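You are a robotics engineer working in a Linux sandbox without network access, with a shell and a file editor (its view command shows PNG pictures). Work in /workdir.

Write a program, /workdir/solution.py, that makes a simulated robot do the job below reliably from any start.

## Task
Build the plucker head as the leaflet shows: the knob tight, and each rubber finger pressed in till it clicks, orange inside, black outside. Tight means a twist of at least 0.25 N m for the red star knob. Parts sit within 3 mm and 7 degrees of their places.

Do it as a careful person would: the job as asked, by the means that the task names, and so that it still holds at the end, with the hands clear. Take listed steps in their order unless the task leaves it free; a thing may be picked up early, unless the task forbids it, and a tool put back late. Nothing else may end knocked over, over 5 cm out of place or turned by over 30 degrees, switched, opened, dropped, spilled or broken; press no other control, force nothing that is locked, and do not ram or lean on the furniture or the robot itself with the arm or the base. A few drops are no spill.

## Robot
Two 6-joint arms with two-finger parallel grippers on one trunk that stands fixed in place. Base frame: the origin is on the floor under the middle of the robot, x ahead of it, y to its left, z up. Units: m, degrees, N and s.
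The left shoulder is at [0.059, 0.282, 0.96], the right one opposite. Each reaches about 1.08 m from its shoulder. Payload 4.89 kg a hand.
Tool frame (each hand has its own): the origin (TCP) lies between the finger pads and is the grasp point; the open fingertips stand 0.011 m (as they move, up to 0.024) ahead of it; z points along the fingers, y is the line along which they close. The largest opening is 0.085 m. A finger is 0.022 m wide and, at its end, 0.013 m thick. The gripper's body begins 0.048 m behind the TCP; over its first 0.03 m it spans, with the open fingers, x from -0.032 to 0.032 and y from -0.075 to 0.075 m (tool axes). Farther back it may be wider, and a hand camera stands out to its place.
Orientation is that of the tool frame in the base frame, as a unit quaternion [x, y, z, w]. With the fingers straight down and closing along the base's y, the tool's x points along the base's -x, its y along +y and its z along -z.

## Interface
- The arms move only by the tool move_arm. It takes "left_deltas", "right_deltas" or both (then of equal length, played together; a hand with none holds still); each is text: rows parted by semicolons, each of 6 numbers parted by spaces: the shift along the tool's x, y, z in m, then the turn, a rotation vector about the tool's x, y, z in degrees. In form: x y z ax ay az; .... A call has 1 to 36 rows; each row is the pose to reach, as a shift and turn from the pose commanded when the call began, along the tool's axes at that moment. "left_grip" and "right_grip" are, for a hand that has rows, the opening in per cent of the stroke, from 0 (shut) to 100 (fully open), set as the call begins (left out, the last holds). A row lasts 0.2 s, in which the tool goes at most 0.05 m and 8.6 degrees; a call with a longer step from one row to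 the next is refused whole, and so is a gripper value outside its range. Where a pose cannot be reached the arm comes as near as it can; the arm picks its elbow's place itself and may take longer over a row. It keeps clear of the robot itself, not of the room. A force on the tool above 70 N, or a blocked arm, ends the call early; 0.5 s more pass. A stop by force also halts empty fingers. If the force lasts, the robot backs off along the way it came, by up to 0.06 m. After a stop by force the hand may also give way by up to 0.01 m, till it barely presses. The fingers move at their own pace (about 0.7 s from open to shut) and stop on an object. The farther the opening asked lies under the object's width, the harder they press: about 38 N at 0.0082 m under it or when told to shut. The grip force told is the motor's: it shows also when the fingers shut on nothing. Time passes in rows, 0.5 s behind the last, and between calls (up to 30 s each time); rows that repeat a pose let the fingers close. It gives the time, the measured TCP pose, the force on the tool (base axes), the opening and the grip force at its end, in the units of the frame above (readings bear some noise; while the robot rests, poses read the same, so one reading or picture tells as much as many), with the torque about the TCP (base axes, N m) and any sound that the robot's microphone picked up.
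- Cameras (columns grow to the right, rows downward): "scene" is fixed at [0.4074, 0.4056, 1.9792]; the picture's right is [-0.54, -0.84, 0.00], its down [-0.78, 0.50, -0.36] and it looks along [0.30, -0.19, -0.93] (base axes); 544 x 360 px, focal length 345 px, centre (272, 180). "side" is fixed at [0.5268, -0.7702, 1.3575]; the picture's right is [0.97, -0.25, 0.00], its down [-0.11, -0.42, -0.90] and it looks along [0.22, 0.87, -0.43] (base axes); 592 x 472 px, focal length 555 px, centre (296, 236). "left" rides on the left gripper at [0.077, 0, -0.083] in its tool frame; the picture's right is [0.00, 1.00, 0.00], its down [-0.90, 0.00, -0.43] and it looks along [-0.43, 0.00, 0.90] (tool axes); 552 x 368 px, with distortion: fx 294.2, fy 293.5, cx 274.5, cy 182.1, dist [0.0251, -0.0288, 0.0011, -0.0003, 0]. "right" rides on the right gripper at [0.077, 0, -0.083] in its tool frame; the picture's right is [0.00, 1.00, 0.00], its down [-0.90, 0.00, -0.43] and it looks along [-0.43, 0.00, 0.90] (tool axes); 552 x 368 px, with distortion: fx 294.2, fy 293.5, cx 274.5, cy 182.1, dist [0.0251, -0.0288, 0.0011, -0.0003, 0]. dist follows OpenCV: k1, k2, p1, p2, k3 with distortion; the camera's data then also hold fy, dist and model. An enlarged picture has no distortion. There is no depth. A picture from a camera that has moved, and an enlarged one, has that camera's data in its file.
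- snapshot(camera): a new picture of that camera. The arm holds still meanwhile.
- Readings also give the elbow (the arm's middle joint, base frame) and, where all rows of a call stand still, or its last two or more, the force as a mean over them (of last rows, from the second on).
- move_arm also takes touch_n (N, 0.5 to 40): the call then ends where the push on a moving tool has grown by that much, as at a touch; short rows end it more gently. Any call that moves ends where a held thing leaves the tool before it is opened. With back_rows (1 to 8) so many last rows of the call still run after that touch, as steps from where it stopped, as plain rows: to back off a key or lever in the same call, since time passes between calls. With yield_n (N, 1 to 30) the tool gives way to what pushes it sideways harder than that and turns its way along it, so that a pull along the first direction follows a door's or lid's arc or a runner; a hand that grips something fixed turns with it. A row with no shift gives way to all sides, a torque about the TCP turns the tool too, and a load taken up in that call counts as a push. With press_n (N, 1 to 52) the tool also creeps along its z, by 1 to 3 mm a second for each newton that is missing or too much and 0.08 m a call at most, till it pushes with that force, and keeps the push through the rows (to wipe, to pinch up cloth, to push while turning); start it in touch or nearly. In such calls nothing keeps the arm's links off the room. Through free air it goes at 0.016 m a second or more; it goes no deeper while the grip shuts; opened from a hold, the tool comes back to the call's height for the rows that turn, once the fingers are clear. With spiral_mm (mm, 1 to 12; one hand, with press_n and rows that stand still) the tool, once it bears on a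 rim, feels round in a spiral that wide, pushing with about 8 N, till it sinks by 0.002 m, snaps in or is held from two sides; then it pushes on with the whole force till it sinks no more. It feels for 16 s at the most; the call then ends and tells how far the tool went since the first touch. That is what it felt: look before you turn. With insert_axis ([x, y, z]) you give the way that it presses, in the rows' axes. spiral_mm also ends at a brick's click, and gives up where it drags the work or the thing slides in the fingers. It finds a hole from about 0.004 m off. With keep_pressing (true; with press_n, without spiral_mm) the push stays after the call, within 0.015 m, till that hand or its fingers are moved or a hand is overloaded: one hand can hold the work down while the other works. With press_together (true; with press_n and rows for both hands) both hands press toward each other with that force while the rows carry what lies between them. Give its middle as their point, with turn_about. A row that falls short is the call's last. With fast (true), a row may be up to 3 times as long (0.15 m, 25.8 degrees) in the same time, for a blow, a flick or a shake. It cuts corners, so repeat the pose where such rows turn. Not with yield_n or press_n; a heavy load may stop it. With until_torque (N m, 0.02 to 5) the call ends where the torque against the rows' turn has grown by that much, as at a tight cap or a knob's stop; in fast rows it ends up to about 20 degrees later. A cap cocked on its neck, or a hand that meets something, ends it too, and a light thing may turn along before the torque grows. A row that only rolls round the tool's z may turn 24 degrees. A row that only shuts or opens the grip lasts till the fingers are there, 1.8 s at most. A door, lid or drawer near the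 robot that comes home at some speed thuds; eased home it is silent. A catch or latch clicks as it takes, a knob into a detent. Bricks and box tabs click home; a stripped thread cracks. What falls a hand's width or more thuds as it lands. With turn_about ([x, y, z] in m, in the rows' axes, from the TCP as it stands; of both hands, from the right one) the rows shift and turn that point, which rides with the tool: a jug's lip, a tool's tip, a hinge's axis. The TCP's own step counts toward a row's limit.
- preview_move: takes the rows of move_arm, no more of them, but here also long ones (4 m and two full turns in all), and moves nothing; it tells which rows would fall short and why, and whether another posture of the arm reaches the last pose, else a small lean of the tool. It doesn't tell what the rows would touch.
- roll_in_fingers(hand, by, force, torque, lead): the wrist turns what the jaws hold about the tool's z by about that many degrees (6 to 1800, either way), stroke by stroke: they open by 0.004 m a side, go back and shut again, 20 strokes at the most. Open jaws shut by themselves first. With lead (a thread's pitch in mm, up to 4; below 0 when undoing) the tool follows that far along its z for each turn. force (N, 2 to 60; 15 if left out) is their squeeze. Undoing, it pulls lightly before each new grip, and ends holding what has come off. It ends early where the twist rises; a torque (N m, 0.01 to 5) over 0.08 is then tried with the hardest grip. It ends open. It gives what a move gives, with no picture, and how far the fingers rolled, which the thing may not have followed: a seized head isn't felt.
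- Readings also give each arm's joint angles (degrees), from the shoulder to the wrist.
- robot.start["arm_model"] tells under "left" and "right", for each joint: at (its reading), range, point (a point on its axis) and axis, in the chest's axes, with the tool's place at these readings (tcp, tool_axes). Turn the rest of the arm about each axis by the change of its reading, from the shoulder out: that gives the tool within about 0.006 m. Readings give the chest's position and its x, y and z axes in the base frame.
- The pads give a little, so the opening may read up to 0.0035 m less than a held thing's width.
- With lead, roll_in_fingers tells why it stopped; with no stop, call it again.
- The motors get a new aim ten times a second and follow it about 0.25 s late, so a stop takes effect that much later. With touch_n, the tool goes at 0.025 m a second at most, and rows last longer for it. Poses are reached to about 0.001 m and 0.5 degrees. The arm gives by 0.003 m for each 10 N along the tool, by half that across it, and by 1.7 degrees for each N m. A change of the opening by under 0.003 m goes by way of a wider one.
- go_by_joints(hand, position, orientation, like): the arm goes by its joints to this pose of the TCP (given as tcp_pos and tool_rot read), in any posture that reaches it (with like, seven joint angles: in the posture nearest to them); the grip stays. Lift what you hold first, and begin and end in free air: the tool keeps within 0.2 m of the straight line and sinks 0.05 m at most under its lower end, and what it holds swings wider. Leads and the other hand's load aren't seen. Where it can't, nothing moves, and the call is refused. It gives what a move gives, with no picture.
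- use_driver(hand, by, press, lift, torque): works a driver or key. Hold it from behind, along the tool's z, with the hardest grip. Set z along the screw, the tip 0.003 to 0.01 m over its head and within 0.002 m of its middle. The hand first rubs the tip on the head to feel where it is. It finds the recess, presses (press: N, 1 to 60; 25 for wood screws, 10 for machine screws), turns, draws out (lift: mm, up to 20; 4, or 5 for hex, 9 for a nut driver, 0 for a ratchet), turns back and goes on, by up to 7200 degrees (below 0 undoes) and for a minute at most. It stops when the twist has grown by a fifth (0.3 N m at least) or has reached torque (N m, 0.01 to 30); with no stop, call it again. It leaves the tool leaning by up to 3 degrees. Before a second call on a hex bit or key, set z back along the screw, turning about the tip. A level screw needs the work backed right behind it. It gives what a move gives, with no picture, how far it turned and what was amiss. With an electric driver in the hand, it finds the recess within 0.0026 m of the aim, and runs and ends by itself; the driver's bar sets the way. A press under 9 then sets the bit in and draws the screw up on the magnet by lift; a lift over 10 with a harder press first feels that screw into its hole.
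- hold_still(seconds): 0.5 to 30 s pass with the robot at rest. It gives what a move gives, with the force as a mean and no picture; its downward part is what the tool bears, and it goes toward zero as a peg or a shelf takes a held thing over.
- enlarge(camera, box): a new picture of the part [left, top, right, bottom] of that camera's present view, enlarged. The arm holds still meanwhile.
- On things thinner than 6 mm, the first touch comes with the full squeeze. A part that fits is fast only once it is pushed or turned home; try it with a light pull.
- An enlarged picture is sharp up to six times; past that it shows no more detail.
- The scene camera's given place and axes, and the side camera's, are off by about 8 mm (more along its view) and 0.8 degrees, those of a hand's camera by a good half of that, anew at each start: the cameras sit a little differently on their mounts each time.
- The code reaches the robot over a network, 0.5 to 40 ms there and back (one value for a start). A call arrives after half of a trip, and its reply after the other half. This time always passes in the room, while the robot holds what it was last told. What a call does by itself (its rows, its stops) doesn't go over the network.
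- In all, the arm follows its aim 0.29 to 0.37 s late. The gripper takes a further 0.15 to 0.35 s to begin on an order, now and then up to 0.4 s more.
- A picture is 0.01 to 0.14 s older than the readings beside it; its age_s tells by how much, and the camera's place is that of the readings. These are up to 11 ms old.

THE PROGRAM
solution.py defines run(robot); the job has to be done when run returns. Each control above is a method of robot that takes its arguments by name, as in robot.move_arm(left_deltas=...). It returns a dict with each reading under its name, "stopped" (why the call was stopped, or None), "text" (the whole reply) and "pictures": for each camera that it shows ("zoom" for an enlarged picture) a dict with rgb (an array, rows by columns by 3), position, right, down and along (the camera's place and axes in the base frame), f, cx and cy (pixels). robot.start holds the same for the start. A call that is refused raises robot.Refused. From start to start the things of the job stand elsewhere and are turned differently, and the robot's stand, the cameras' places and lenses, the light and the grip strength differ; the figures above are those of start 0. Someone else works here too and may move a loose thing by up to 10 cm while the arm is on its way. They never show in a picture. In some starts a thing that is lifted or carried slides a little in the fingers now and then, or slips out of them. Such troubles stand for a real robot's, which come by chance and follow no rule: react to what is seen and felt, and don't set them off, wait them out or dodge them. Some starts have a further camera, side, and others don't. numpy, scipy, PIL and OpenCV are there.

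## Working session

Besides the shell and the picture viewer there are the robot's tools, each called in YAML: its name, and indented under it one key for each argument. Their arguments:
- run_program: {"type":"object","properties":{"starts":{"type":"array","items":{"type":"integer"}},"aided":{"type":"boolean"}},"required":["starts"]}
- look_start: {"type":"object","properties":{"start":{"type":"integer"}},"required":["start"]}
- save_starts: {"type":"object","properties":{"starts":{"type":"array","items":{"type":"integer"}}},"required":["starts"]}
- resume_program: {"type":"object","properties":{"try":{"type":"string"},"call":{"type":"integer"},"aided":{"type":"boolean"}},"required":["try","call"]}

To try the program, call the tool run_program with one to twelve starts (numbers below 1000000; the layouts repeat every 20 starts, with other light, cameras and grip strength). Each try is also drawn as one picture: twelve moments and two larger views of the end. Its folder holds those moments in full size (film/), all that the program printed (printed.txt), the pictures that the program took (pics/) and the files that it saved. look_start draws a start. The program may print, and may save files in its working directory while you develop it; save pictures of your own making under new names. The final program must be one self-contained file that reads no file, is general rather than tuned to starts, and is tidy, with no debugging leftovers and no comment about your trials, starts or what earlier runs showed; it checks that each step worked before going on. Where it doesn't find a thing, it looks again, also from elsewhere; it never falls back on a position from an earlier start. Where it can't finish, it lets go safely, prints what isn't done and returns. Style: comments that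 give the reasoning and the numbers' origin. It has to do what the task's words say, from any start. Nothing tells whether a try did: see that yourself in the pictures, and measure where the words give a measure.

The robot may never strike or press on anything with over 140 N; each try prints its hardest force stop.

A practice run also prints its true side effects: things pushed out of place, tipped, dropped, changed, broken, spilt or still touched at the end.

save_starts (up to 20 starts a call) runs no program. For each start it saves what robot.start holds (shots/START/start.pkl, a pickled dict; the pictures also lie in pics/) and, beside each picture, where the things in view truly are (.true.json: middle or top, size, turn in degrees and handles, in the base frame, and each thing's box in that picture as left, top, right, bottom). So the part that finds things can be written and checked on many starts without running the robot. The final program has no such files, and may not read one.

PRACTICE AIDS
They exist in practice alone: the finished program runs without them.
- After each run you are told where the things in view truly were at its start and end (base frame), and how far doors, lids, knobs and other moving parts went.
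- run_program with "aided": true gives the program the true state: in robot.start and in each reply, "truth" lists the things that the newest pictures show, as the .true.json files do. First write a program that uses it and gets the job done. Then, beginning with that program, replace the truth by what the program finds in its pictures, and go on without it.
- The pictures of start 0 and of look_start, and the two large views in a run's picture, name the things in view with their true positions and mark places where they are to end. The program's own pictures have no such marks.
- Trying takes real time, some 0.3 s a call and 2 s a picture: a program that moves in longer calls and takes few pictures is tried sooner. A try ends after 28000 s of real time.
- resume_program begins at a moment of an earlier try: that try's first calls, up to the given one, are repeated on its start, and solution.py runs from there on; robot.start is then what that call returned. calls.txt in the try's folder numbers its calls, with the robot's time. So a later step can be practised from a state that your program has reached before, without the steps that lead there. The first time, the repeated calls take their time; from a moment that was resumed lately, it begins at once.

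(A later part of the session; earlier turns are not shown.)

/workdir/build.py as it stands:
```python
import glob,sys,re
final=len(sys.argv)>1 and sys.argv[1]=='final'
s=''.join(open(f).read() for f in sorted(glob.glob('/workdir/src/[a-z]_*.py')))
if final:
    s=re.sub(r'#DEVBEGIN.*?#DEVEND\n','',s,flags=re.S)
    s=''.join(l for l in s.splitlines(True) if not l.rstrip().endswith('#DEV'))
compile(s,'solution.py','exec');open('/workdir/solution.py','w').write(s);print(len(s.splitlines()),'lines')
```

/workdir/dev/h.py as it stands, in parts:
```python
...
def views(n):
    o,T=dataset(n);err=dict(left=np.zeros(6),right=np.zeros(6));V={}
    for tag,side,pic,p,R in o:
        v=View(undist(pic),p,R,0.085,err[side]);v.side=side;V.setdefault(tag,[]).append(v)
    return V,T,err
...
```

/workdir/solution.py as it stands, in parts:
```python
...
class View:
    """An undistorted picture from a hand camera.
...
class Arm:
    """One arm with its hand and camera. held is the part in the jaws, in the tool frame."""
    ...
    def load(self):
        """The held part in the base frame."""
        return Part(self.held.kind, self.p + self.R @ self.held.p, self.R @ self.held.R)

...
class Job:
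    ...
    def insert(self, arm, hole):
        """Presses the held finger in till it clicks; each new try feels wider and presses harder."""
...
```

View /workdir/runs/049_start321/film.png

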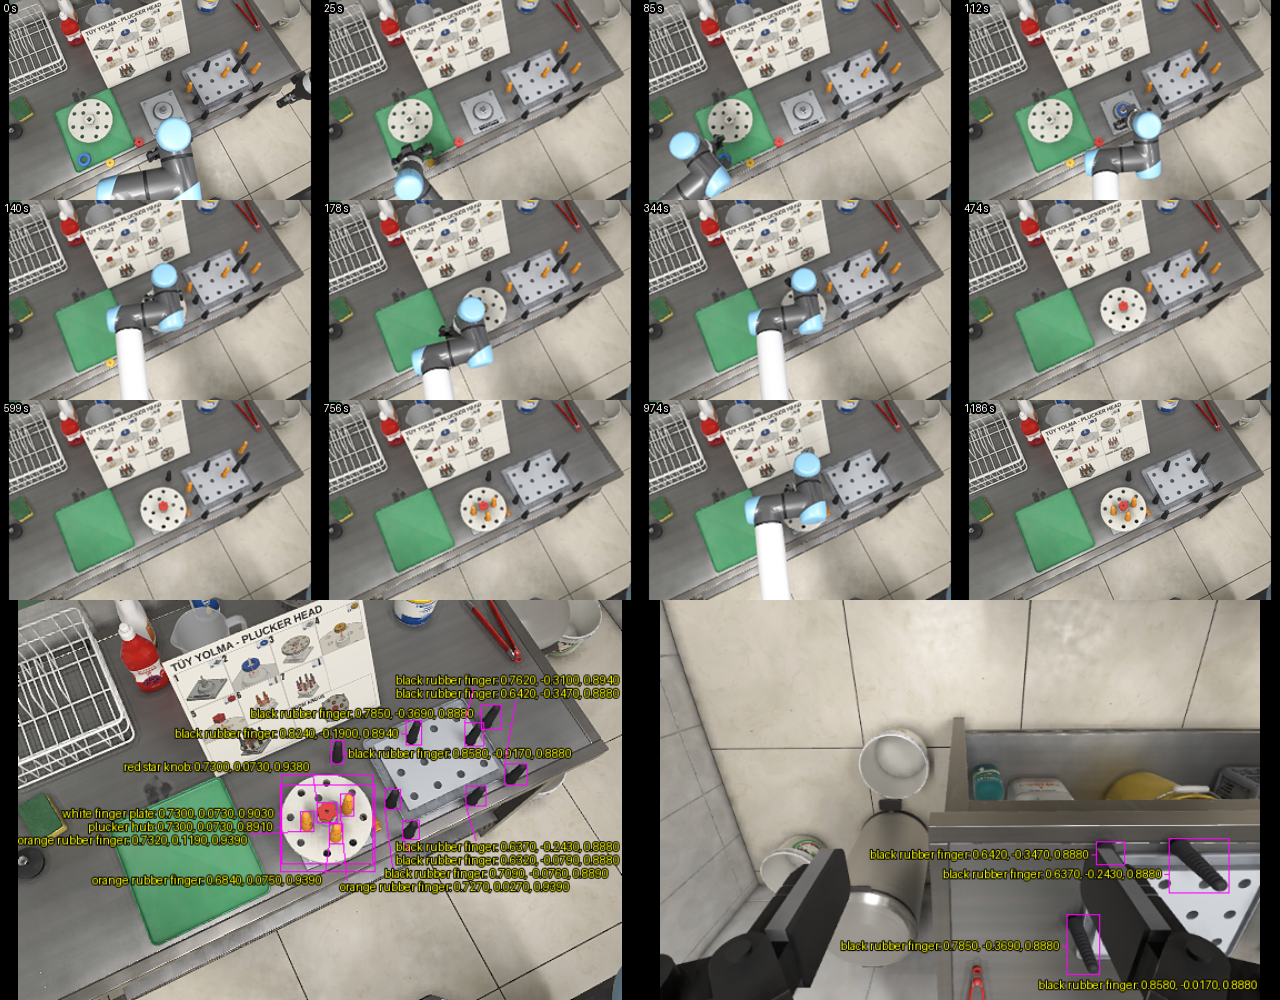

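```bash
cd /workdir && ls runs/049_start321 runs/049_start321/film; ls runs/049_start321/pics | grep png | wc -l; head -c 600 runs/049_start321/calls.txt; echo; grep -n "" runs/049_start321/calls.txt | sed -n 175,270p | cut -c1-150
```

```text
runs/049_start321:
calls.txt
film
film.png
pics
printed.txt
solution.py

runs/049_start321/film:
00_0s.png
01_25s.png
02_85s.png
03_112s.png
04_140s.png
05_178s.png
06_344s.png
07_474s.png
08_599s.png
09_756s.png
10_974s.png
11_1186s.png
194
1 2.2 s move_arm
2 4.1 s move_arm
3 4.1 s enlarge
4 6.1 s move_arm
5 6.1 s enlarge
6 8.0 s move_arm
7 8.1 s enlarge
8 10.0 s move_arm
9 10.0 s enlarge
10 12.0 s move_arm
11 12.0 s enlarge
12 13.9 s move_arm
13 13.9 s enlarge
14 17.2 s move_arm
15 17.2 s enlarge
16 19.6 s move_arm
17 19.6 s enlarge
18 22.1 s move_arm
19 22.1 s enlarge
20 24.6 s move_arm
21 24.6 s enlarge
22 33.1 s move_arm
23 33.1 s enlarge
24 35.5 s move_arm
25 35.6 s enlarge
26 37.8 s move_arm
27 37.8 s enlarge
28 41.1 s move_arm
29 41.1 s enlarge
30 43.3 s move_arm
31 43.3 s enlarge
32 45.7 s move_arm
33 45.7 s enlarge
34 48
175:175 436.2 s move_arm
176:176 436.2 s enlarge
177:177 437.8 s move_arm
178:178 437.8 s enlarge
179:179 440.0 s move_arm
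180:180 440.1 s enlarge
181:181 473.7 s move_arm
182:182 476.5 s move_arm
183:183 477.5 s move_arm
184:184 477.6 s enlarge
185:185 478.7 s move_arm
186:186 481.3 s move_arm
187:187 482.8 s move_arm
188:188 484.3 s move_arm
189:189 485.8 s move_arm
190:190 485.8 s enlarge
191:191 489.1 s move_arm
192:192 489.1 s enlarge
193:193 491.4 s move_arm
194:194 494.2 s move_arm
195:195 508.1 s move_arm
196:196 509.2 s move_arm
197:197 510.2 s hold_still
198:198 511.2 s move_arm
199:199 519.9 s move_arm
200:200 521.9 s move_arm
201:201 521.9 s enlarge
202:202 524.4 s move_arm
203:203 531.3 s move_arm
204:204 532.6 s move_arm
205:205 533.9 s move_arm
206:206 535.8 s move_arm
207:207 535.9 s enlarge
208:208 537.7 s move_arm
209:209 537.7 s enlarge
210:210 539.7 s move_arm
211:211 539.7 s enlarge
212:212 541.7 s move_arm
213:213 541.7 s enlarge
214:214 543.7 s move_arm
215:215 543.7 s enlarge
216:216 545.8 s move_arm
217:217 545.8 s enlarge
218:218 548.3 s move_arm
219:219 550.3 s move_arm
220:220 550.3 s enlarge
221:221 552.4 s move_arm
222:222 552.4 s enlarge
223:223 554.4 s move_arm
224:224 554.4 s enlarge
225:225 556.6 s move_arm
226:226 556.6 s enlarge
227:227 559.0 s move_arm
228:228 559.1 s enlarge
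229:229 561.1 s move_arm
230:230 561.1 s enlarge
231:231 562.9 s move_arm
232:232 562.9 s enlarge
233:233 565.1 s move_arm
234:234 565.1 s enlarge
235:235 598.8 s move_arm
236:236 601.9 s move_arm
237:237 603.0 s move_arm
238:238 603.0 s enlarge
239:239 604.2 s move_arm
240:240 606.8 s move_arm
241:241 608.0 s move_arm
242:242 609.5 s move_arm
243:243 611.0 s move_arm
244:244 611.0 s enlarge
245:245 612.3 s move_arm
246:246 615.9 s move_arm
247:247 616.0 s enlarge
248:248 617.9 s move_arm
249:249 618.9 s move_arm
250:250 621.8 s move_arm
251:251 625.1 s move_arm
252:252 626.4 s move_arm
253:253 627.5 s move_arm
254:254 634.8 s move_arm
255:255 635.9 s move_arm
256:256 635.9 s enlarge
257:257 637.1 s move_arm
258:258 639.6 s move_arm
259:259 640.9 s move_arm
260:260 642.4 s move_arm
261:261 644.1 s move_arm
262:262 644.1 s enlarge
263:263 646.6 s move_arm
264:264 646.6 s enlarge
265:265 648.6 s move_arm
266:266 653.0 s move_arm
267:267 654.1 s move_arm
268:268 656.9 s move_arm
269:269 658.4 s move_arm
270:270 659.5 s move_arm
```

```bash
cd /workdir && ls runs/049_start321/pics | grep png | sed -n 55,90p | tr '\n' ' '; cat mont.py
```

```text
185_zoom.png 187_zoom.png 189_zoom.png 193_zoom.png 195_zoom.png 197_zoom.png 199_zoom.png 201_zoom.png 203_zoom.png 205_zoom.png 207_zoom.png 212_zoom.png 218_zoom.png 220_zoom.png 230_zoom.png 237_zoom.png 239_zoom.png 241_zoom.png 243_zoom.png 245_zoom.png 247_zoom.png 250_zoom.png 252_zoom.png 254_zoom.png 256_zoom.png 258_zoom.png 260_zoom.png 262_zoom.png 265_zoom.png 270_zoom.png 276_zoom.png 279_zoom.png 289_zoom.png 295_zoom.png 297_zoom.png 306_zoom.png import sys
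from PIL import Image, ImageDraw
def mont(files,out,cols=3,scale=1.0):
    ims=[Image.open(f).convert('RGB') for f in files]
    w=max(i.width for i in ims);h=max(i.height for i in ims)
    w=int(w*scale);h=int(h*scale)
    W=Image.new('RGB',(cols*w,((len(ims)+cols-1)//cols)*h))
    for k,(im,f) in enumerate(zip(ims,files)):
        im=im.resize((int(im.width*scale),int(im.height*scale)),Image.LANCZOS)
        ImageDraw.Draw(im).text((2,2),f.split('/')[-1],fill=(255,0,255))
        W.paste(im,((k%cols)*w,(k//cols)*h))
    W.save(out)
if __name__=='__main__':
    mont(sys.argv[4:],sys.argv[1],int(sys.argv[2]),float(sys.argv[3]))
```

```bash
cd /workdir && P=runs/049_start321/pics; python3 mont.py pics/a.png 3 0.85 $P/212_zoom.png $P/218_zoom.png $P/220_zoom.png $P/230_zoom.png $P/237_zoom.png $P/245_zoom.png $P/247_zoom.png $P/250_zoom.png $P/262_zoom.png; for k in 212 218 220 230; do cat $P/${k}_zoom.json | tr -d '\n ' | cut -c1-400; echo; done
```

```text
{"position":[0.6262,-0.374,1.0341],"right":[0.1263,0.992,0.0021],"down":[0.7506,-0.097,0.6536],"along":[0.6486,-0.0809,-0.7569],"f":538.2,"cx":273.9,"cy":250.2,"age_s":0.048}

{"position":[0.625,-0.3729,1.1349],"right":[0.1348,0.9908,-0.0036],"down":[0.7515,-0.0998,0.6522],"along":[0.6458,-0.0906,-0.758],"f":377.6,"cx":273.0,"cy":164.0,"age_s":0.054}

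{"position":[0.6826,0.0331,1.1385],"right":[-0.3816,0.9242,-0.014],"down":[0.7075,0.3019,0.639],"along":[0.5948,0.2339,-0.7691],"f":376.8,"cx":276.3,"cy":164.7,"age_s":0.026}

{"position":[0.5919,-0.0658,1.1533],"right":[-0.003,0.9999,-0.0148],"down":[0.8512,0.0104,0.5248],"along":[0.5248,-0.011,-0.8511],"f":380.1,"cx":276.3,"cy":178.2,"age_s":0.023}
```

View /workdir/pics/a.png

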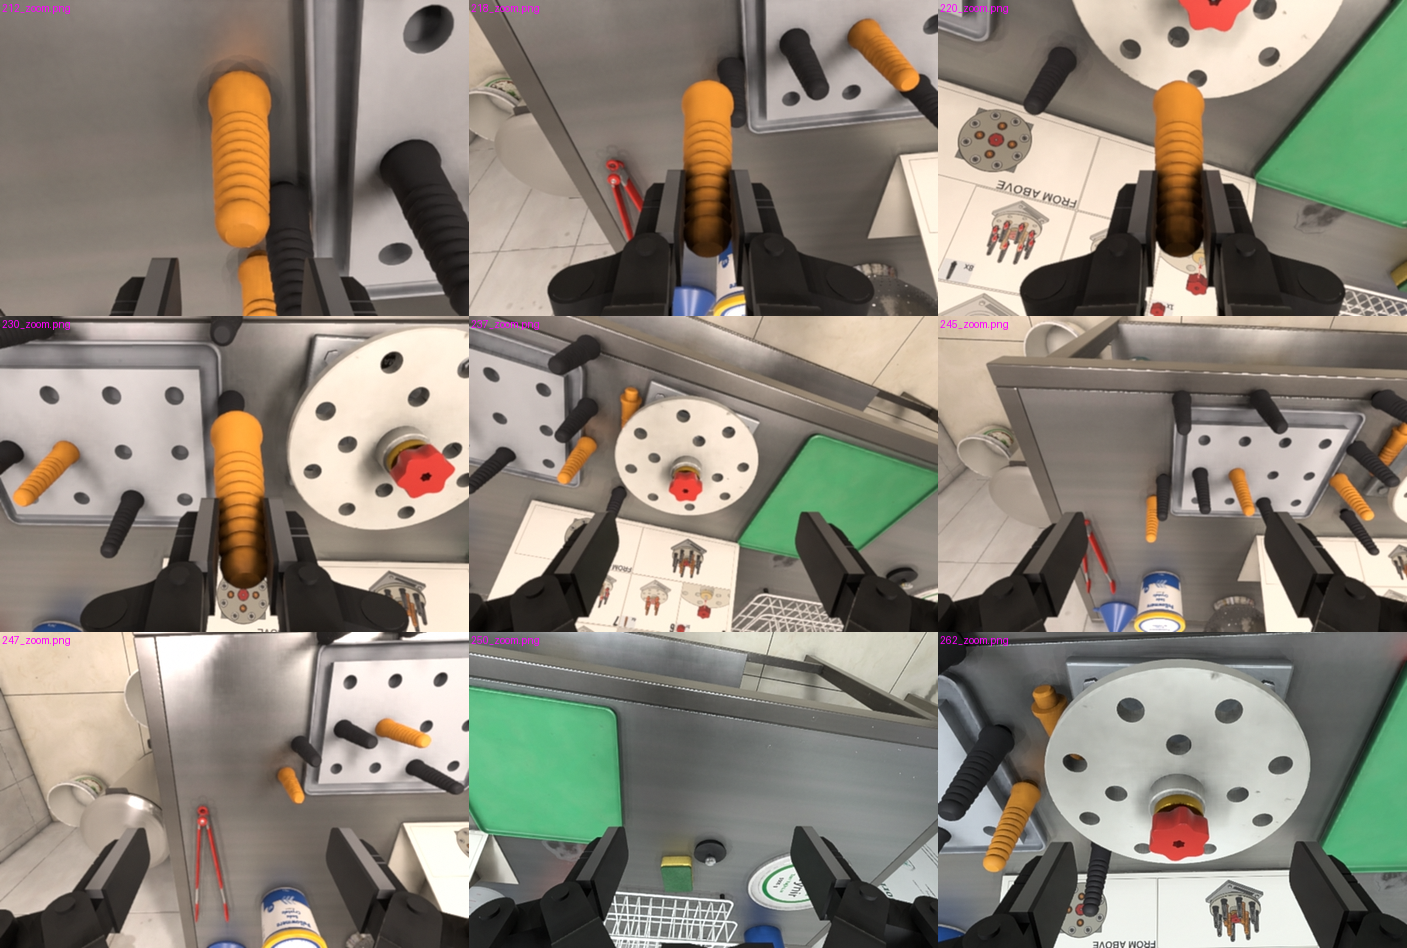

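save_starts:
  starts: [321]

```text
shots/321: start.pkl, pics/000_scene.true.json, pics/000_right.true.json, pics/000_left.true.json, pics/000_side.true.json
```

```bash
cd /workdir && ls dev; cat dev/inhand.py; ls runs/049_start321/pics | head -60 | tr '\n' ' '
```

```text
base0.py
cal.pkl
cal1.npy
cal1.py
cal2.py
depth.py
ds.py
ed.py
ex1.py
ex2.py
ex3.py
ex4.py
ex5.py
ex6.py
ex7.py
ex8.py
ex9.py
h.py
hand.py
inhand.py
lint.py
meas.py
showl.py
slides.py
slips.py
st1.py
stats.py
t1.py
t10.py
t11.py
t12.py
t13.py
t14.py
t15.py
t16.py
t17.py
t18.py
t19.py
t2.py
t20.py
t3.py
t4.py
t5.py
t6.py
t7.py
t8.py
t9.py
vis0.py
import glob,re,collections,sys
import numpy as np
res=collections.defaultdict(list)
for f in sorted(glob.glob('runs/0[34]*/log.txt')):
    if int(f[5:8])<int(sys.argv[1]): continue
    cur=None
    for l in open(f):
        m=re.search(r'^\s*([\d.]+) in hand (\w+) as is ([\d.]+)',l)
        if m:
            cur=[float(m.group(3)),f[5:-8],m.group(1)];res[m.group(2)].append(cur)
        m=re.search(r'taken (\S+) ([\d.]+)',l)
        if m and cur: cur[0]=float(m.group(2))
for k,v in res.items():
    s=np.array([x[0] for x in v]);print(k,len(v),np.percentile(s,[1,5,25,50]).round(2),sorted(v)[:7])
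000_left.json 000_left.png 000_right.json 000_right.png 000_scene.json 000_scene.png 000_side.json 000_side.png 003_zoom.json 003_zoom.png 006_zoom.json 006_zoom.png 008_zoom.json 008_zoom.png 010_zoom.json 010_zoom.png 013_zoom.json 013_zoom.png 015_zoom.json 015_zoom.png 018_zoom.json 018_zoom.png 020_zoom.json 020_zoom.png 022_zoom.json 022_zoom.png 025_zoom.json 025_zoom.png 028_zoom.json 028_zoom.png 030_zoom.json 030_zoom.png 032_zoom.json 032_zoom.png 035_zoom.json 035_zoom.png 037_zoom.json 037_zoom.png 039_zoom.json 039_zoom.png 042_zoom.json 042_zoom.png 044_zoom.json 044_zoom.png 046_zoom.json 046_zoom.png 050_zoom.json 050_zoom.png 059_zoom.json 059_zoom.png 061_zoom.json 061_zoom.png 070_zoom.json 070_zoom.png 072_zoom.json 072_zoom.png 076_zoom.json 076_zoom.png 083_zoom.json 083_zoom.png 
```

```bash
cd /workdir && cp solution.py final_v8.py && python3 build.py && cat > dev/load.py <<'EOF'
"""Offline access to the pictures of a run of the final build (no views.pkl)."""
import sys,json,pickle,glob,os,numpy as np
from PIL import Image
sys.path.insert(0,'/workdir')
import importlib.util
def module(path='/workdir/solution.py'):
    spec=importlib.util.spec_from_file_location('sol',path); m=importlib.util.module_from_spec(spec); spec.loader.exec_module(m); return m
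class Fake:
    def __init__(s,start): s.start=start
def arms(S,start):
    st=pickle.load(open(f'/workdir/shots/{start}/start.pkl','rb')); r=Fake(st)
    return r,{side:S.Arm(r,side) for side in ('left','right')}
def view(S,run,k,arm,opening=0.085):
    j=json.load(open(f'{run}/pics/{k:03d}_zoom.json')); j['rgb']=np.array(Image.open(f'{run}/pics/{k:03d}_zoom.png').convert('RGB'))
    ax=S.Rotation.from_matrix(np.array([j['right'],j['down'],j['along']]).T).as_matrix()
    R=ax@np.linalg.inv(arm.sight); R=S.Rotation.from_matrix(R).as_matrix(); p=np.array(j['position'])-R@arm.eye
    v=S.View(j,p,R,opening,arm.camera_error); v.tcp=p; v.index=k; return v
EOF
mkdir -p /tmp/w && cd /tmp/w && cat > t.py <<'EOF'
import sys; sys.path.insert(0,'/workdir/dev')
from load import *
S=module(); run='/workdir/runs/049_start321'
r,A=arms(S,321)
ks=sorted(int(os.path.basename(f)[:3]) for f in glob.glob(run+'/pics/*_zoom.png'))
for k in ks[:85]:
    j=json.load(open(f'{run}/pics/{k:03d}_zoom.json')); print(k,j['position'],j['f'],end=' | ')
EOF
python3 t.py
```

```text
1739 lines
3 [0.524, 0.0079, 1.1711] 288.8 | 6 [0.6865, 0.0992, 1.2208] 288.8 | 8 [0.5154, 0.233, 1.1703] 288.8 | 10 [0.6821, 0.3382, 1.2214] 288.8 | 13 [0.5116, 0.4511, 1.1716] 288.8 | 15 [0.6835, 0.5714, 1.2197] 288.8 | 18 [0.7616, 0.291, 1.0859] 420.1 | 20 [0.7634, 0.3807, 1.0991] 415.6 | 22 [0.7722, 0.4702, 1.0846] 417.8 | 25 [0.5682, 0.3929, 1.032] 514.8 | 28 [0.6719, 0.2597, 1.0616] 470.1 | 30 [0.6675, 0.1068, 1.1336] 471.4 | 32 [0.5342, 0.0458, 1.0614] 471.4 | 35 [0.5144, 0.3641, 1.0481] 1098.8 | 37 [0.6012, 0.4776, 1.0953] 1023.1 | 39 [0.4423, 0.3005, 1.0411] 1343.3 | 42 [0.5444, 0.3985, 1.0899] 1270.2 | 44 [0.4563, 0.2022, 1.0488] 1222.7 | 46 [0.5809, 0.2745, 1.096] 1137.6 | 50 [0.6272, 0.413, 0.9936] 714.5 | 59 [0.6673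, 0.3822, 1.0725] 540.1 | 61 [0.6565, 0.0921, 1.0696] 543.7 | 70 [0.5613, 0.08, 1.0524] 940.6 | 72 [0.6682, 0.1276, 1.1068] 940.6 | 76 [0.7557, 0.3673, 0.9956] 288.8 | 83 [0.7552, 0.366, 1.0973] 288.8 | 86 [0.6555, 0.0967, 1.0841] 288.8 | 96 [0.561, 0.0788, 1.0658] 378.1 | 98 [0.6682, 0.1268, 1.1208] 377.3 | 102 [0.5501, 0.3655, 0.9903] 924.7 | 111 [0.7004, 0.3717, 1.0695] 702.2 | 113 [0.6521, 0.0932, 1.0686] 699.2 | 122 [0.5605, 0.08, 1.0934] 1161.9 | 124 [0.6693, 0.1265, 1.1489] 1170.2 | 128 [0.5822, 0.2292, 1.0121] 861.7 | 136 [0.6848, 0.3365, 1.0834] 629.2 | 138 [0.6585, 0.0913, 1.0769] 629.2 | 147 [0.561, 0.0804, 1.115] 1049.4 | 149 [0.6694, 0.1273, 1.1717] 1056.2 | 161 [0.559, 0.0808, 1.1098] 1056.2 | 163 [0.6692, 0.1272, 1.1634] 1049.4 | 165 [0.5608, 0.079, 1.0661] 378.1 | 167 [0.6687, 0.1265, 1.1203] 377.3 | 170 [0.7306, -0.0397, 1.1301] 416.7 | 173 [0.6411, 0.0072, 1.1314] 416.7 | 175 [0.6247, 0.1075, 1.1308] 417.9 | 177 [0.5571, -0.054, 1.0445] 417.8 | 179 [0.6289, 0.0134, 1.1832] 288.8 | 181 [0.5204, -0.1008, 1.1708] 288.8 | 183 [0.6836, -0.1806, 1.2196] 288.8 | 185 [0.5119, -0.2953, 1.1714] 288.8 | 187 [0.6842, -0.3888, 1.2213] 288.8 | 189 [0.5112, -0.485, 1.1699] 288.8 | 193 [0.6848, 0.5963, 1.2216] 288.8 | 195 [0.5113, 0.4785, 1.1695] 288.8 | 197 [0.6835, 0.3632, 1.2203] 288.8 | 199 [0.513, 0.2574, 1.1721] 288.8 | 201 [0.6874, 0.1274, 1.2204] 288.8 | 203 [0.5221, 0.0345, 1.1719] 288.8 | 205 [0.5617, 0.0802, 1.065] 376.2 | 207 [0.6694, 0.1268, 1.1211] 378.1 | 212 [0.6262, -0.374, 1.0341] 538.2 | 218 [0.625, -0.3729, 1.1349] 377.6 | 220 [0.6826, 0.0331, 1.1385] 376.8 | 230 [0.5919, -0.0658, 1.1533] 380.1 | 237 [0.5254, 0.0277, 1.1701] 288.8 | 239 [0.6551, -0.0561, 1.2034] 288.8 | 241 [0.5158, -0.1756, 1.1711] 288.8 | 243 [0.6836, -0.2574, 1.2223] 288.8 | 245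 [0.5119, -0.3646, 1.1708] 288.8 | 247 [0.6835, -0.4647, 1.2196] 288.8 | 250 [0.5146, 0.6087, 1.1691] 288.8 | 252 [0.6822, 0.5073, 1.2218] 288.8 | 254 [0.5107, 0.3942, 1.1706] 288.8 | 256 [0.6845, 0.2703, 1.2196] 288.8 | 258 [0.5166, 0.1752, 1.171] 288.8 | 260 [0.658, 0.0406, 1.2032] 288.8 | 262 [0.561, 0.0803, 1.065] 377.1 | 265 [0.6701, 0.1261, 1.1206] 377.3 | 270 [0.7377, -0.3748, 1.0334] 534.7 | 276 [0.735, -0.3744, 1.1348] 375.8 | 279 [0.6458, 0.0696, 1.1355] 376.7 | 289 [0.6724, -0.2498, 1.0507] 553.0 | 295 [0.6723, -0.2525, 1.1836] 382.1 | 297 [0.646, -0.0064, 1.1885] 382.1 | 
```

run_program:
  starts: [321]
  aided: true

```text
start 321: the program ran to its end; ended at 1144 s after 534 calls; force stops 0; side effects: none; picture: runs/051_start321/film.png
truly, at the start (base frame, m): plucker hub middle [0.73, 0.073, 0.891], turned -93.0 degrees; blue seal ring middle [0.687, 0.46, 0.85], turned -90.0 degrees; white finger plate middle [0.832, 0.375, 0.859], turned -70.0 degrees; brass washer middle [0.628, 0.368, 0.844], turned -127.0 degrees; red star knob middle [0.653, 0.226, 0.853], turned -38.0 degrees; black rubber finger middle [0.858, -0.017, 0.888], turned 137.0 degrees; black rubber finger middle [0.637, -0.243, 0.888], turned -113.0 degrees; black rubber finger middle [0.642, -0.347, 0.888], turned -161.0 degrees; black rubber finger middle [0.785, -0.369, 0.888], turned -24.0 degrees; black rubber finger middle [0.762, -0.31, 0.894], turned -90.0 degrees; black rubber finger middle [0.632, -0.079, 0.888], turned 79.0 degrees; black rubber finger middle [0.824, -0.19, 0.894], turned -90.0 degrees; black rubber finger middle [0.709, -0.076, 0.888], turned 6.0 degrees; orange rubber finger middle [0.835, -0.386, 0.888], turned -86.0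 degrees; orange rubber finger middle [0.772, -0.075, 0.888], turned -137.0 degrees; orange rubber finger middle [0.762, -0.25, 0.894], turned -90.0 degrees
truly, at the end (base frame, m): plucker hub middle [0.73, 0.073, 0.891], turned -93.0 degrees; blue seal ring middle [0.73, 0.074, 0.882], turned -143.0 degrees; white finger plate middle [0.73, 0.073, 0.903], turned -93.0 degrees; brass washer middle [0.73, 0.073, 0.923], turned -142.0 degrees; red star knob middle [0.73, 0.073, 0.938], turned -69.0 degrees; black rubber finger middle [0.858, -0.017, 0.888], turned 137.0 degrees; black rubber finger middle [0.637, -0.243, 0.888], turned -113.0 degrees; black rubber finger middle [0.642, -0.347, 0.888], turned -161.0 degrees; black rubber finger middle [0.785, -0.369, 0.888], turned -24.0 degrees; black rubber finger middle [0.762, -0.31, 0.894], turned -90.0 degrees; black rubber finger middle [0.632, -0.079, 0.888], turned 79.0 degrees; black rubber finger middle [0.824, -0.19, 0.894], turned -90.0 degrees; black rubber finger middle [0.709, -0.076, 0.889], turned 6.0 degrees; orange rubber finger middle [0.712, -0.02, 0.851], turned 92.0 degrees; orange rubber finger middle [0.732, 0.119, 0.939], turned -123.0 degrees; orange rubber finger middle [0.727, 0.027, 0.939], turned -67.0 degrees
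the orange finger does not click in
no orange finger is to be seen
no orange finger is to be seen
no orange finger is to be seen
no orange finger is to be seen
no orange finger is to be seen
no orange finger is to be seen
no orange finger is to be seen
no orange finger is to be seen
Giving up after 8 tries. Not done: 1 orange finger(s), 8 black finger(s)
```

```bash
cd /workdir && L=runs/051_start321/log.txt; n=$(grep -n "CHOICE" $L | head -1 | cut -d: -f1); m=$(grep -n MISHAP $L | head -1 | cut -d: -f1); sed -n "$((n-15)),$((m+16))p" $L | grep -v guess | cut -c1-330; grep calibrate $L; ls runs/051_start321/v*.jpg | sed -n 35,60p | tr '\n' ' '
```

```text
 453.6 fingers 
      black [859.5 -17.6 839.6] tilt 0.3 yaw 0.0 0.93 
      orange [ 723.9 -385.6  840.3] tilt 0.4 yaw -0.0 0.92 
      black [709.7 -76.5 839.5] tilt 0.1 yaw -0.0 0.89 
      black [632.4 -79.6 839.1] tilt 0.1 yaw -0.0 0.88 
      black [ 637.8 -243.6  839.3] tilt 0.2 yaw 0.0 0.88 
      black [ 642.9 -347.7  839.2] tilt 0.1 yaw 0.0 0.87 
      orange [772.7 -75.3 840.8] tilt 0.4 yaw -0.0 0.86 
      black [ 763.7 -310.7  846.9] tilt 0.8 yaw -0.0 0.84 
      black [ 785.7 -369.4  840.3] tilt 0.1 yaw 0.0 0.84 
      black [ 825.8 -191.   846. ] tilt 0.8 yaw 0.0 0.83 
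      orange [ 763.9 -250.7  847.6] tilt 1.6 yaw -0.0 0.80 
      orange [ 836.1 -386.4  840.8] tilt 0.7 yaw -0.0 0.77
 453.6 pairs [(0, 1, 0.6, 0.6), (1, 3, 0.0, 0.0), (2, 2, 0.0, 0.0), (3, 0, 0.6, 0.6)]
 453.6 CHOICE orange [ 836.1 -386.4  840.8] tilt 0.7 yaw -0.0 -> orange [775.3  70.2 890.7] tilt 0.0 yaw 0.0 right 15.00 None
 487.3    . l n=15  p=[ 449.9  549.8 1152.3] F=[-0.2  0.3  0.5] T=[0.02, 0.0, 0.01] o=85.2  
 490.4    . r n=12 {'right_grip': 40.0} p=[ 831.7 -388.1  985.9] F=[0.  0.2 0. ] T=[0.02, 0.01, 0.03] o=34.4  
 491.5    . r n=2  p=[ 833.4 -385.5  976. ] F=[0.1 0.4 0.8] T=[0.05, 0.0, 0.03] o=34.4  
 491.5 last look right orange [ 835.3 -386.8  841.3] tilt 0.7 yaw -0.0 0.91 [-0.83 -0.28  0.49] cost 0.30
 492.7    . r n=2  p=[ 831.6 -386.6  976. ] F=[ 0.1 -0.4 -0.1] T=[0.0, -0.02, -0.01] o=34.4  
 495.3    . r n=7 {'touch_n': 6} p=[ 832.6 -386.1  932.8] F=[-0.9 -0.7 -0.1] T=[0.01, 0.0, -0.03] o=34.4  
 496.8    . r n=1 {'right_grip': 0.0} p=[ 832.5 -386.1  932.7] F=[-0.2 -0.3  0.1] T=[-0.02, 0.02, 0.0] o=18.1  
 498.3    . r n=4  p=[ 832.7 -386.   950.5] F=[-0.   0.1 -0.4] T=[-0.02, 0.0, 0.01] o=18.1  
 498.3 lifted [-0.01  0.06 -0.4 ]
 499.8    . r n=4  p=[ 833.9 -386.4 1076.4] F=[-0.6  1.1 -0.7] T=[0.0, -0.01, 0.0] o=16.3  
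 499.8 in hand orange as is 0.28 opening 16.30
 499.8      taken 8.00 0.68 [-9.94  0.62 -8.16] [ 0.04 16.66 -0.94]
 499.8      taken 16.00 0.88 [ -2.77   0.11 -18.59] [-0.08  2.36  0.73]
 499.8 delivery right orange [775.3  70.2 890.7] tilt 0.0 yaw 0.0 cost 0.00 spin 27
 501.2    . r n=2  p=[ 833.7 -386.3 1093.3] F=[ 0.2  0.5 -0.5] T=[0.0, 0.01, -0.02] o=16.3  
 504.3    . r n=12  p=[ 773.    71.5 1094.3] F=[0.  0.6 0. ] T=[0.0, -0.03, -0.01] o=16.3  
 504.3 in hand orange as is 0.67 opening 16.30
 504.3      taken 0.00 0.76 [-0.29 -0.95 -0.18] [ 0.14  1.16 -0.34]
 504.3      taken 0.00 0.84 [ 3.07  0.51 -3.16] [ 0.05 -5.92 -0.13]
 504.3      taken 8.00 0.84 [ 3.26  0.65 -3.78] [ 0.01 -5.64 -0.11]
 506.3    . r n=4 {'touch_n': 8} p=[ 778.8   73.  1071.9] F=[-0.1  0.7 -0.1] T=[0.0, 0.03, -0.02] o=16.3  
 509.2    . r n=8 {'touch_n': 8} p=[ 779.6   72.4 1022.9] F=[ 0.6  0.5 -0.8] T=[0.02, 0.03, 0.01] o=16.3  
 510.3    . r n=2 {'touch_n': 8} p=[ 778.4   73.1 1021.6] F=[ 0.7  0.3 -0.3] T=[0.0, 0.01, 0.03] o=16.3  
 528.1    . r n=3 {'press_n': 20, 'spiral_mm': 3, 'insert_axis': [0.2083, 0.0025, 0.9781]} p=[ 777.2   74.  1012.6] F=[1.  0.3 7.4] T=[-0.25, -0.06, 0.03] o=16.3  ['the right tool went since the first touch: [-0.0016, 0.0011, -0.0013]']
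 528.1 fed orange [774.   70.8 898.8] tilt 0.3 yaw 28.2 [-1.32  0.59  8.08] False
 529.2    . r n=2  p=[ 776.6   75.  1013. ] F=[ 1.1 -1.6  0.3] T=[-0.15, -0.12, 0.02] o=16.3  
 530.3    . r n=0 pull p=[ 776.2   75.2 1013.2] F=[ 0.5 -0.3  0.7] T=[0.01, -0.04, -0.02] o=16.3  
 530.3 delivery right orange [775.3  70.2 890.7] tilt 0.0 yaw 0.0 cost 1.50 spin 29
 531.6    . r n=3  p=[ 776.2   75.4 1098.3] F=[-0.1  0.8 -0.4] T=[0.0, -0.01, -0.03] o=16.3  
 532.9    . r n=3  p=[ 778.    74.4 1097.4] F=[ 1.  -0.9 -0.2] T=[0.04, 0.0, -0.01] o=16.3  
 532.9 in hand orange as is 0.34 opening 16.30
 532.9      taken 0.00 0.84 [ 1.95 -0.48  0.85] [ 0.73 -2.23 -0.9 ]
 532.9      taken -8.00 0.84 [ 0.92 -1.44  3.23] [ 0.42 -0.66 -3.09]
 535.2    . r n=5 {'touch_n': 8} p=[ 779.9   74.2 1069. ] F=[ 0.1  0.5 -0.6] T=[0.01, -0.01, -0.03] o=16.3  
 538.1    . r n=8 {'touch_n': 8} p=[ 779.1   74.6 1019.1] F=[-0.3  0.2  0.7] T=[0.02, 0.03, 0.02] o=16.3  
 548.1    . r n=3 {'press_n': 26, 'spiral_mm': 5, 'insert_axis': [0.1976, -0.013, 0.9802]} p=[ 782.3   73.5 1002. ] F=[ 0.9 -0.1  7.4] T=[0.08, 0.14, 0.0] o=16.3 stopped in row 3 (right hand): it sank and bears again, or is held from two sides; the commanded pose is now the measured one ['the right tool went since the first touc
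 548.1 fed orange [778.5  71.3 891.4] tilt 1.2 yaw 47.0 [3.22 1.14 0.66] False
 549.2    . r n=2  p=[ 782.7   73.1 1006.2] F=[ 0.4 -0.5 -0.9] T=[0.01, 0.04, 0.01] o=16.3  
 550.2    . r n=0 pull p=[ 782.7   73.1 1006.3] F=[ 0.1  0.  -0.6] T=[0.03, 0.0, 0.01] o=16.3  
 550.2 delivery right orange [775.3  70.2 890.7] tilt 0.0 yaw 0.0 cost 2.10 spin 28
 551.6    . r n=3  p=[ 782.9   73.5 1094. ] F=[ 0.5 -0.4 -0.2] T=[0.02, -0.02, -0.03] o=16.3  
 552.7    . r n=2  p=[ 780.3   74.8 1094.4] F=[ 0.5 -0.5 -0.1] T=[-0.04, -0.01, 0.01] o=16.3  
 552.7 in hand orange as is 0.73 opening 16.30
 552.7      taken 0.00 0.86 [-1.34 -0.06  0.07] [-0.37  0.93  0.59]
 554.7    . r n=5 {'touch_n': 8} p=[ 779.2   73.9 1068.7] F=[ 0.   0.4 -0.3] T=[0.0, 0.04, 0.01] o=16.3  
 557.5    . r n=8 {'touch_n': 8} p=[ 779.3   73.9 1019.9] F=[-0.2 -0.1 -0.2] T=[-0.02, 0.0, 0.03] o=16.3  
 561.4    . r n=3 {'press_n': 32, 'spiral_mm': 7, 'insert_axis': [0.2222, 0.0, 0.975]} p=[ 778.7   73.7 1000.6] F=[ 0.4 -0.5  7.3] T=[-0.12, 0.05, -0.01] o=16.3 stopped in row 3 (right hand): it sank and bears again, or is held from two sides; the commanded pose is now the measured one ['the right tool went since the first touch
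 561.4 fed orange [777.2  68.9 890. ] tilt 1.4 yaw 39.1 [ 1.87 -1.22 -0.72] False
 562.5    . r n=2  p=[ 779.9   74.2 1006. ] F=[-0.2  0.  -1. ] T=[0.0, -0.03, 0.01] o=16.3  
 563.5    . r n=0 pull p=[ 779.9   74.1 1006. ] F=[-0.1  0.1 -0.4] T=[0.02, -0.02, 0.01] o=16.3  
 563.5 MISHAP the orange finger does not click in
 564.4    . l n=1 {'left_grip': 100.0} p=[ 449.9  549.8 1152.2] F=[-0.  -0.1  0.1] T=[0.03, 0.01, 0.01] o=85.2  
 564.4 delivery right orange [670. -67. 840.] tilt 0.0 yaw 0.0 cost 0.10 spin 24
 570.1    . r n=3  p=[ 780.2   73.4 1095.3] F=[-0.1  0.1  0.6] T=[0.01, 0.0, -0.03] o=16.3  
 572.0    . r n=6  p=[ 676.1  -64.6 1093.6] F=[ 0.6 -0.1 -0.5] T=[-0.03, -0.01, 0.0] o=16.3  
 572.0 in hand orange as is 0.50 opening 16.30
 572.0      taken 0.00 0.80 [0.31 1.   0.92] [-0.34 -1.21  0.47]
 574.1    . r n=5 {'touch_n': 8} p=[ 676.2  -66.4 1066.9] F=[ 0.5  0.5 -0.5] T=[-0.02, 0.0, 0.03] o=16.3  
 575.2    . r n=2 {'touch_n': 8} p=[ 677.6  -65.8 1068. ] F=[ 0.  -0.6  0. ] T=[0.03, 0.01, -0.03] o=16.3  
 582.1    . r n=32 {'touch_n': 3} p=[677.6 -65.8 952.8] F=[0.2 0.  1.6] T=[0.0, -0.04, 0.03] o=16.3 stopped in row 32 (right hand): the force on the tool changed by as much as was asked; the commanded pose now lies on the row's line, as far along as the tool got ["stopped in row 32 (right hand): the force on the tool changed by 
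 583.6    . r n=1 {'right_grip': 33.29411764705882} p=[677.6 -65.8 952.7] F=[ 0.3 -0.1  0.2] T=[-0.02, 0.04, -0.01] o=28.0  
 584.7    . r n=2  p=[677.5 -66.1 988.6] F=[ 0.  -0.4  0.6] T=[-0.05, 0.01, 0.04] o=28.0  
 586.6    . r n=6 {'right_grip': 99.99999999999999} p=[ 612.8   58.1 1106.1] F=[-0.5 -0.3  0.2] T=[-0.02, -0.02, -0.01] o=84.9  
 588.4    . r n=5 {'right_grip': 99.99999999999999} p=[ 736.6  -35.  1126.7] F=[-0.3  0.1 -0.4] T=[0.01, 0.02, 0.0] o=84.9  
 590.4    . r n=6 {'right_grip': 99.99999999999999} p=[ 608.1 -154.2 1106.8] F=[-0.5 -0.1  0.2] T=[-0.01, 0.02, 0.01] o=84.9  
 592.3    . r n=6 {'right_grip': 99.99999999999999} p=[ 757.1 -248.9 1137. ] F=[-0.1  0.6 -0.1] T=[-0.02, -0.05, -0.01] o=84.9  
 594.3    . r n=6 {'right_grip': 99.99999999999999} p=[ 605.4 -359.2 1107.5] F=[ 0.7 -0.5 -0.6] T=[0.01, 0.03, -0.02] o=84.9  
  25.9 calibrate left 0.99 plate [832.1 374.6 844.3] tilt 0.0 yaw 20.1 [ 0.67 -4.67 -7.94] [-0.27  0.18 -0.12]
 415.4 calibrate right 0.95 plate [730.   72.1 888.8] tilt 0.1 yaw -3.0 [-3.56 -1.91  0.95] [ 0.25 -0.36  0.11]
runs/051_start321/v040_0394.jpg runs/051_start321/v041_0399.jpg runs/051_start321/v042_0399.jpg runs/051_start321/v043_0415.jpg runs/051_start321/v044_0415.jpg runs/051_start321/v045_0415.jpg runs/051_start321/v046_0415.jpg runs/051_start321/v047_0453.jpg runs/051_start321/v048_0453.jpg runs/051_start321/v049_0453.jpg runs/051_start321/v050_0453.jpg runs/051_start321/v051_0453.jpg runs/051_start321/v052_0453.jpg runs/051_start321/v053_0453.jpg runs/051_start321/v054_0453.jpg runs/051_start321/v055_0453.jpg runs/051_start321/v056_0453.jpg runs/051_start321/v057_0453.jpg runs/051_start321/v058_0453.jpg runs/051_start321/v059_0453.jpg runs/051_start321/v060_0453.jpg runs/051_start321/v061_0491.jpg runs/051_start321/v062_0499.jpg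 runs/051_start321/v063_0504.jpg runs/051_start321/v064_0532.jpg runs/051_start321/v065_0552.jpg 
```

```bash
cd /workdir && L=runs/051_start321/log.txt; grep -A1 "spiral_mm" $L | cut -c1-520; echo; grep -h -A1 "'press_n': 20" runs/048_start301/log.txt | cut -c1-520 | head -12; cat dev/slides.py; P=runs/051_start321; python3 mont.py pics/a.png 3 0.85 $P/v061_0491.jpg $P/v062_0499.jpg $P/v063_0504.jpg $P/v064_0532.jpg $P/v065_0552.jpg $P/v066_0572.jpg
```

```text
 528.1    . r n=3 {'press_n': 20, 'spiral_mm': 3, 'insert_axis': [0.2083, 0.0025, 0.9781]} p=[ 777.2   74.  1012.6] F=[1.  0.3 7.4] T=[-0.25, -0.06, 0.03] o=16.3  ['the right tool went since the first touch: [-0.0016, 0.0011, -0.0013]']
 528.1 fed orange [774.   70.8 898.8] tilt 0.3 yaw 28.2 [-1.32  0.59  8.08] False
--
 548.1    . r n=3 {'press_n': 26, 'spiral_mm': 5, 'insert_axis': [0.1976, -0.013, 0.9802]} p=[ 782.3   73.5 1002. ] F=[ 0.9 -0.1  7.4] T=[0.08, 0.14, 0.0] o=16.3 stopped in row 3 (right hand): it sank and bears again, or is held from two sides; the commanded pose is now the measured one ['the right tool went since the first touch: [0.0031, -0.0013, -0.0105]', 'stopped in row 3 (right hand): it sank and bears again, or is held from two sides; the commanded pose is now the measured one']
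 548.1 fed orange [778.5  71.3 891.4] tilt 1.2 yaw 47.0 [3.22 1.14 0.66] False
--
 561.4    . r n=3 {'press_n': 32, 'spiral_mm': 7, 'insert_axis': [0.2222, 0.0, 0.975]} p=[ 778.7   73.7 1000.6] F=[ 0.4 -0.5  7.3] T=[-0.12, 0.05, -0.01] o=16.3 stopped in row 3 (right hand): it sank and bears again, or is held from two sides; the commanded pose is now the measured one ['the right tool went since the first touch: [-0.0004, -0.0005, -0.01]', 'stopped in row 3 (right hand): it sank and bears again, or is held from two sides; the commanded pose is now the measured one']
 561.4 fed orange [777.2  68.9 890. ] tilt 1.4 yaw 39.1 [ 1.87 -1.22 -0.72] False
--
 670.2    . r n=3 {'press_n': 20, 'spiral_mm': 3, 'insert_axis': [0.2448, 0.0145, 0.9695]} p=[728.9 117.5 983. ] F=[-1.  -0.8  3.8] T=[0.04, 0.0, 0.03] o=17.9 stopped in row 3 (right hand): it sank and bears again, or is held from two sides; the commanded pose is now the measured one ['the right tool went since the first touch: [-0.0014, -0.0005, -0.0007]', 'heard: snap', 'stopped in row 3 (right hand): it sank and bears again, or is held from two sides; the commanded pose is now the measured one']
 670.2 fed orange [731.7 118.  891.2] tilt 0.5 yaw 13.7 [-0.18 -0.35  0.53] True
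--
 700.2    . r n=3 {'press_n': 20, 'spiral_mm': 3, 'insert_axis': [0.1222, 0.01, 0.9925]} p=[724.9  26.7 984.4] F=[-0.5 -1.9  6. ] T=[-0.02, 0.02, -0.04] o=17.7 stopped in row 3 (right hand): it sank and bears again, or is held from two sides; the commanded pose is now the measured one ['the right tool went since the first touch: [-0.0013, -0.001, -0.01]', 'heard: snap', 'stopped in row 3 (right hand): it sank and bears again, or is held from two sides; the commanded pose is now the measured one']
 700.2 fed orange [727.1  24.6 891.8] tilt 0.9 yaw 22.2 [-0.05 -2.21  1.28] True
--
 730.2    . r n=3 {'press_n': 20, 'spiral_mm': 3, 'insert_axis': [0.1145, 0.02, 0.9932]} p=[682.1  75.1 984.3] F=[-0.7 -0.8  3. ] T=[-0.04, -0.06, -0.02] o=18.0 stopped in row 3 (right hand): it sank and bears again, or is held from two sides; the commanded pose is now the measured one ['the right tool went since the first touch: [-0.0008, -0.0009, -0.0008]', 'heard: snap', 'stopped in row 3 (right hand): it sank and bears again, or is held from two sides; the commanded pose is now the measured one']
 730.2 fed orange [682.9  74.2 891.1] tilt 0.1 yaw 36.2 [-0.89 -0.73  0.54] True

 489.3    . r n=3 {'press_n': 20, 'spiral_mm': 3, 'insert_axis': [0.2361, -0.029, 0.9713]} p=[773.9  68.5 983.2] F=[-0.6  0.7  5.1] T=[0.01, -0.01, -0.02] o=17.9 stopped in row 3 (right hand): it sank and bears again, or is held from two sides; the commanded pose is now the measured one ['the right tool went since the first touch: [-0.0016, 0.0, -0.0008]', 'heard: snap', 'stopped in row 3 (right hand): it sank and bears again, or is held from two sides; the commanded pose is now the measured one']
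 489.3 fed orange [775.5  70.6 890.5] tilt 0.4 yaw 31.3 [-1.    0.22  0.22] True
--
 523.6    . r n=3 {'press_n': 20, 'spiral_mm': 3, 'insert_axis': [0.2481, -0.0056, 0.9687]} p=[730.2 117.2 990.5] F=[-1.4  0.5  6.2] T=[-0.05, 0.0, 0.02] o=17.3 stopped in row 3 (right hand): it sank and bears again, or is held from two sides; the commanded pose is now the measured one ['the right tool went since the first touch: [-0.0013, 0.0001, -0.0092]', 'heard: snap', 'stopped in row 3 (right hand): it sank and bears again, or is held from two sides; the commanded pose is now the measured one']
 523.6 fed orange [731.7 119.4 893. ] tilt 0.3 yaw 17.8 [-1.46  0.95  2.74] True
--
 554.6    . r n=3 {'press_n': 20, 'spiral_mm': 3, 'insert_axis': [0.1339, 0.0023, 0.991]} p=[725.9  25.9 983.3] F=[-1.  -0.6  2.8] T=[-0.01, 0.0, 0.01] o=18.6 stopped in row 3 (right hand): it sank and bears again, or is held from two sides; the commanded pose is now the measured one ['the right tool went since the first touch: [-0.0007, -0.0008, -0.0008]', 'heard: snap', 'stopped in row 3 (right hand): it sank and bears again, or is held from two sides; the commanded pose is now the measured one']
 554.6 fed orange [727.3  26.8 890.6] tilt 0.2 yaw 22.9 [-1.07 -0.22  0.2 ] True
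--
 584.3    . r n=3 {'press_n': 20, 'spiral_mm': 3, 'insert_axis': [0.1401, -0.0138, 0.99]} p=[682.3  73.4 983.1] F=[-0.3  0.8  6. ] T=[-0.14, -0.13, 0.0] o=18.5 stopped in row 3 (right hand): it sank and bears again, or is held from two sides; the commanded pose is now the measured one ['the right tool went since the first touch: [-0.0004, 0.0011, -0.0103]', 'heard: snap', 'stopped in row 3 (right hand): it sank and bears again, or is held from two sides; the commanded pose is now the measured one']
 584.3 fed orange [685.9  76.5 889.3] tilt 0.9 yaw 39.4 [ 0.89  1.37 -1.01] True
--
import glob,re,sys
for f in sorted(glob.glob('/workdir/runs/*/log.txt')):
    run=f.split('/')[-2]
    if int(run[:3])<int(sys.argv[1]): continue
    held={};n=0;out=[]
    for l in open(f):
        m=re.match(r"\s*([\d.]+)\s+\. ([lr]) n=(\d+) (.*?)p=\[(.*?)\].*o=([\d.]+) (.*)",l)
        if not m: continue
        t,s,rows,opt,p,o,rest=m.groups();o=float(o);z=float(p.split()[2])
        if "grip': 0.0}" in opt and rows=='1':
            held[s]=[o,z,0] if o>8 else None;n+=1;continue
        if 'grip' in opt or 'roll' in opt: held[s]=None;continue
        h=held.get(s)
        if h:
            h[2]+=1
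            if abs(o-h[0])>0.65 and 'press' not in opt:
                out.append("   t=%s %s call#%d after shut, o %.1f->%.1f dz %.0f"%(t,s,h[2],h[0],o,z-h[1]))
            h[0]=o
            if o<8: held[s]=None
    if out: print(run,n,'grips');print('\n'.join(out[:6]))
```

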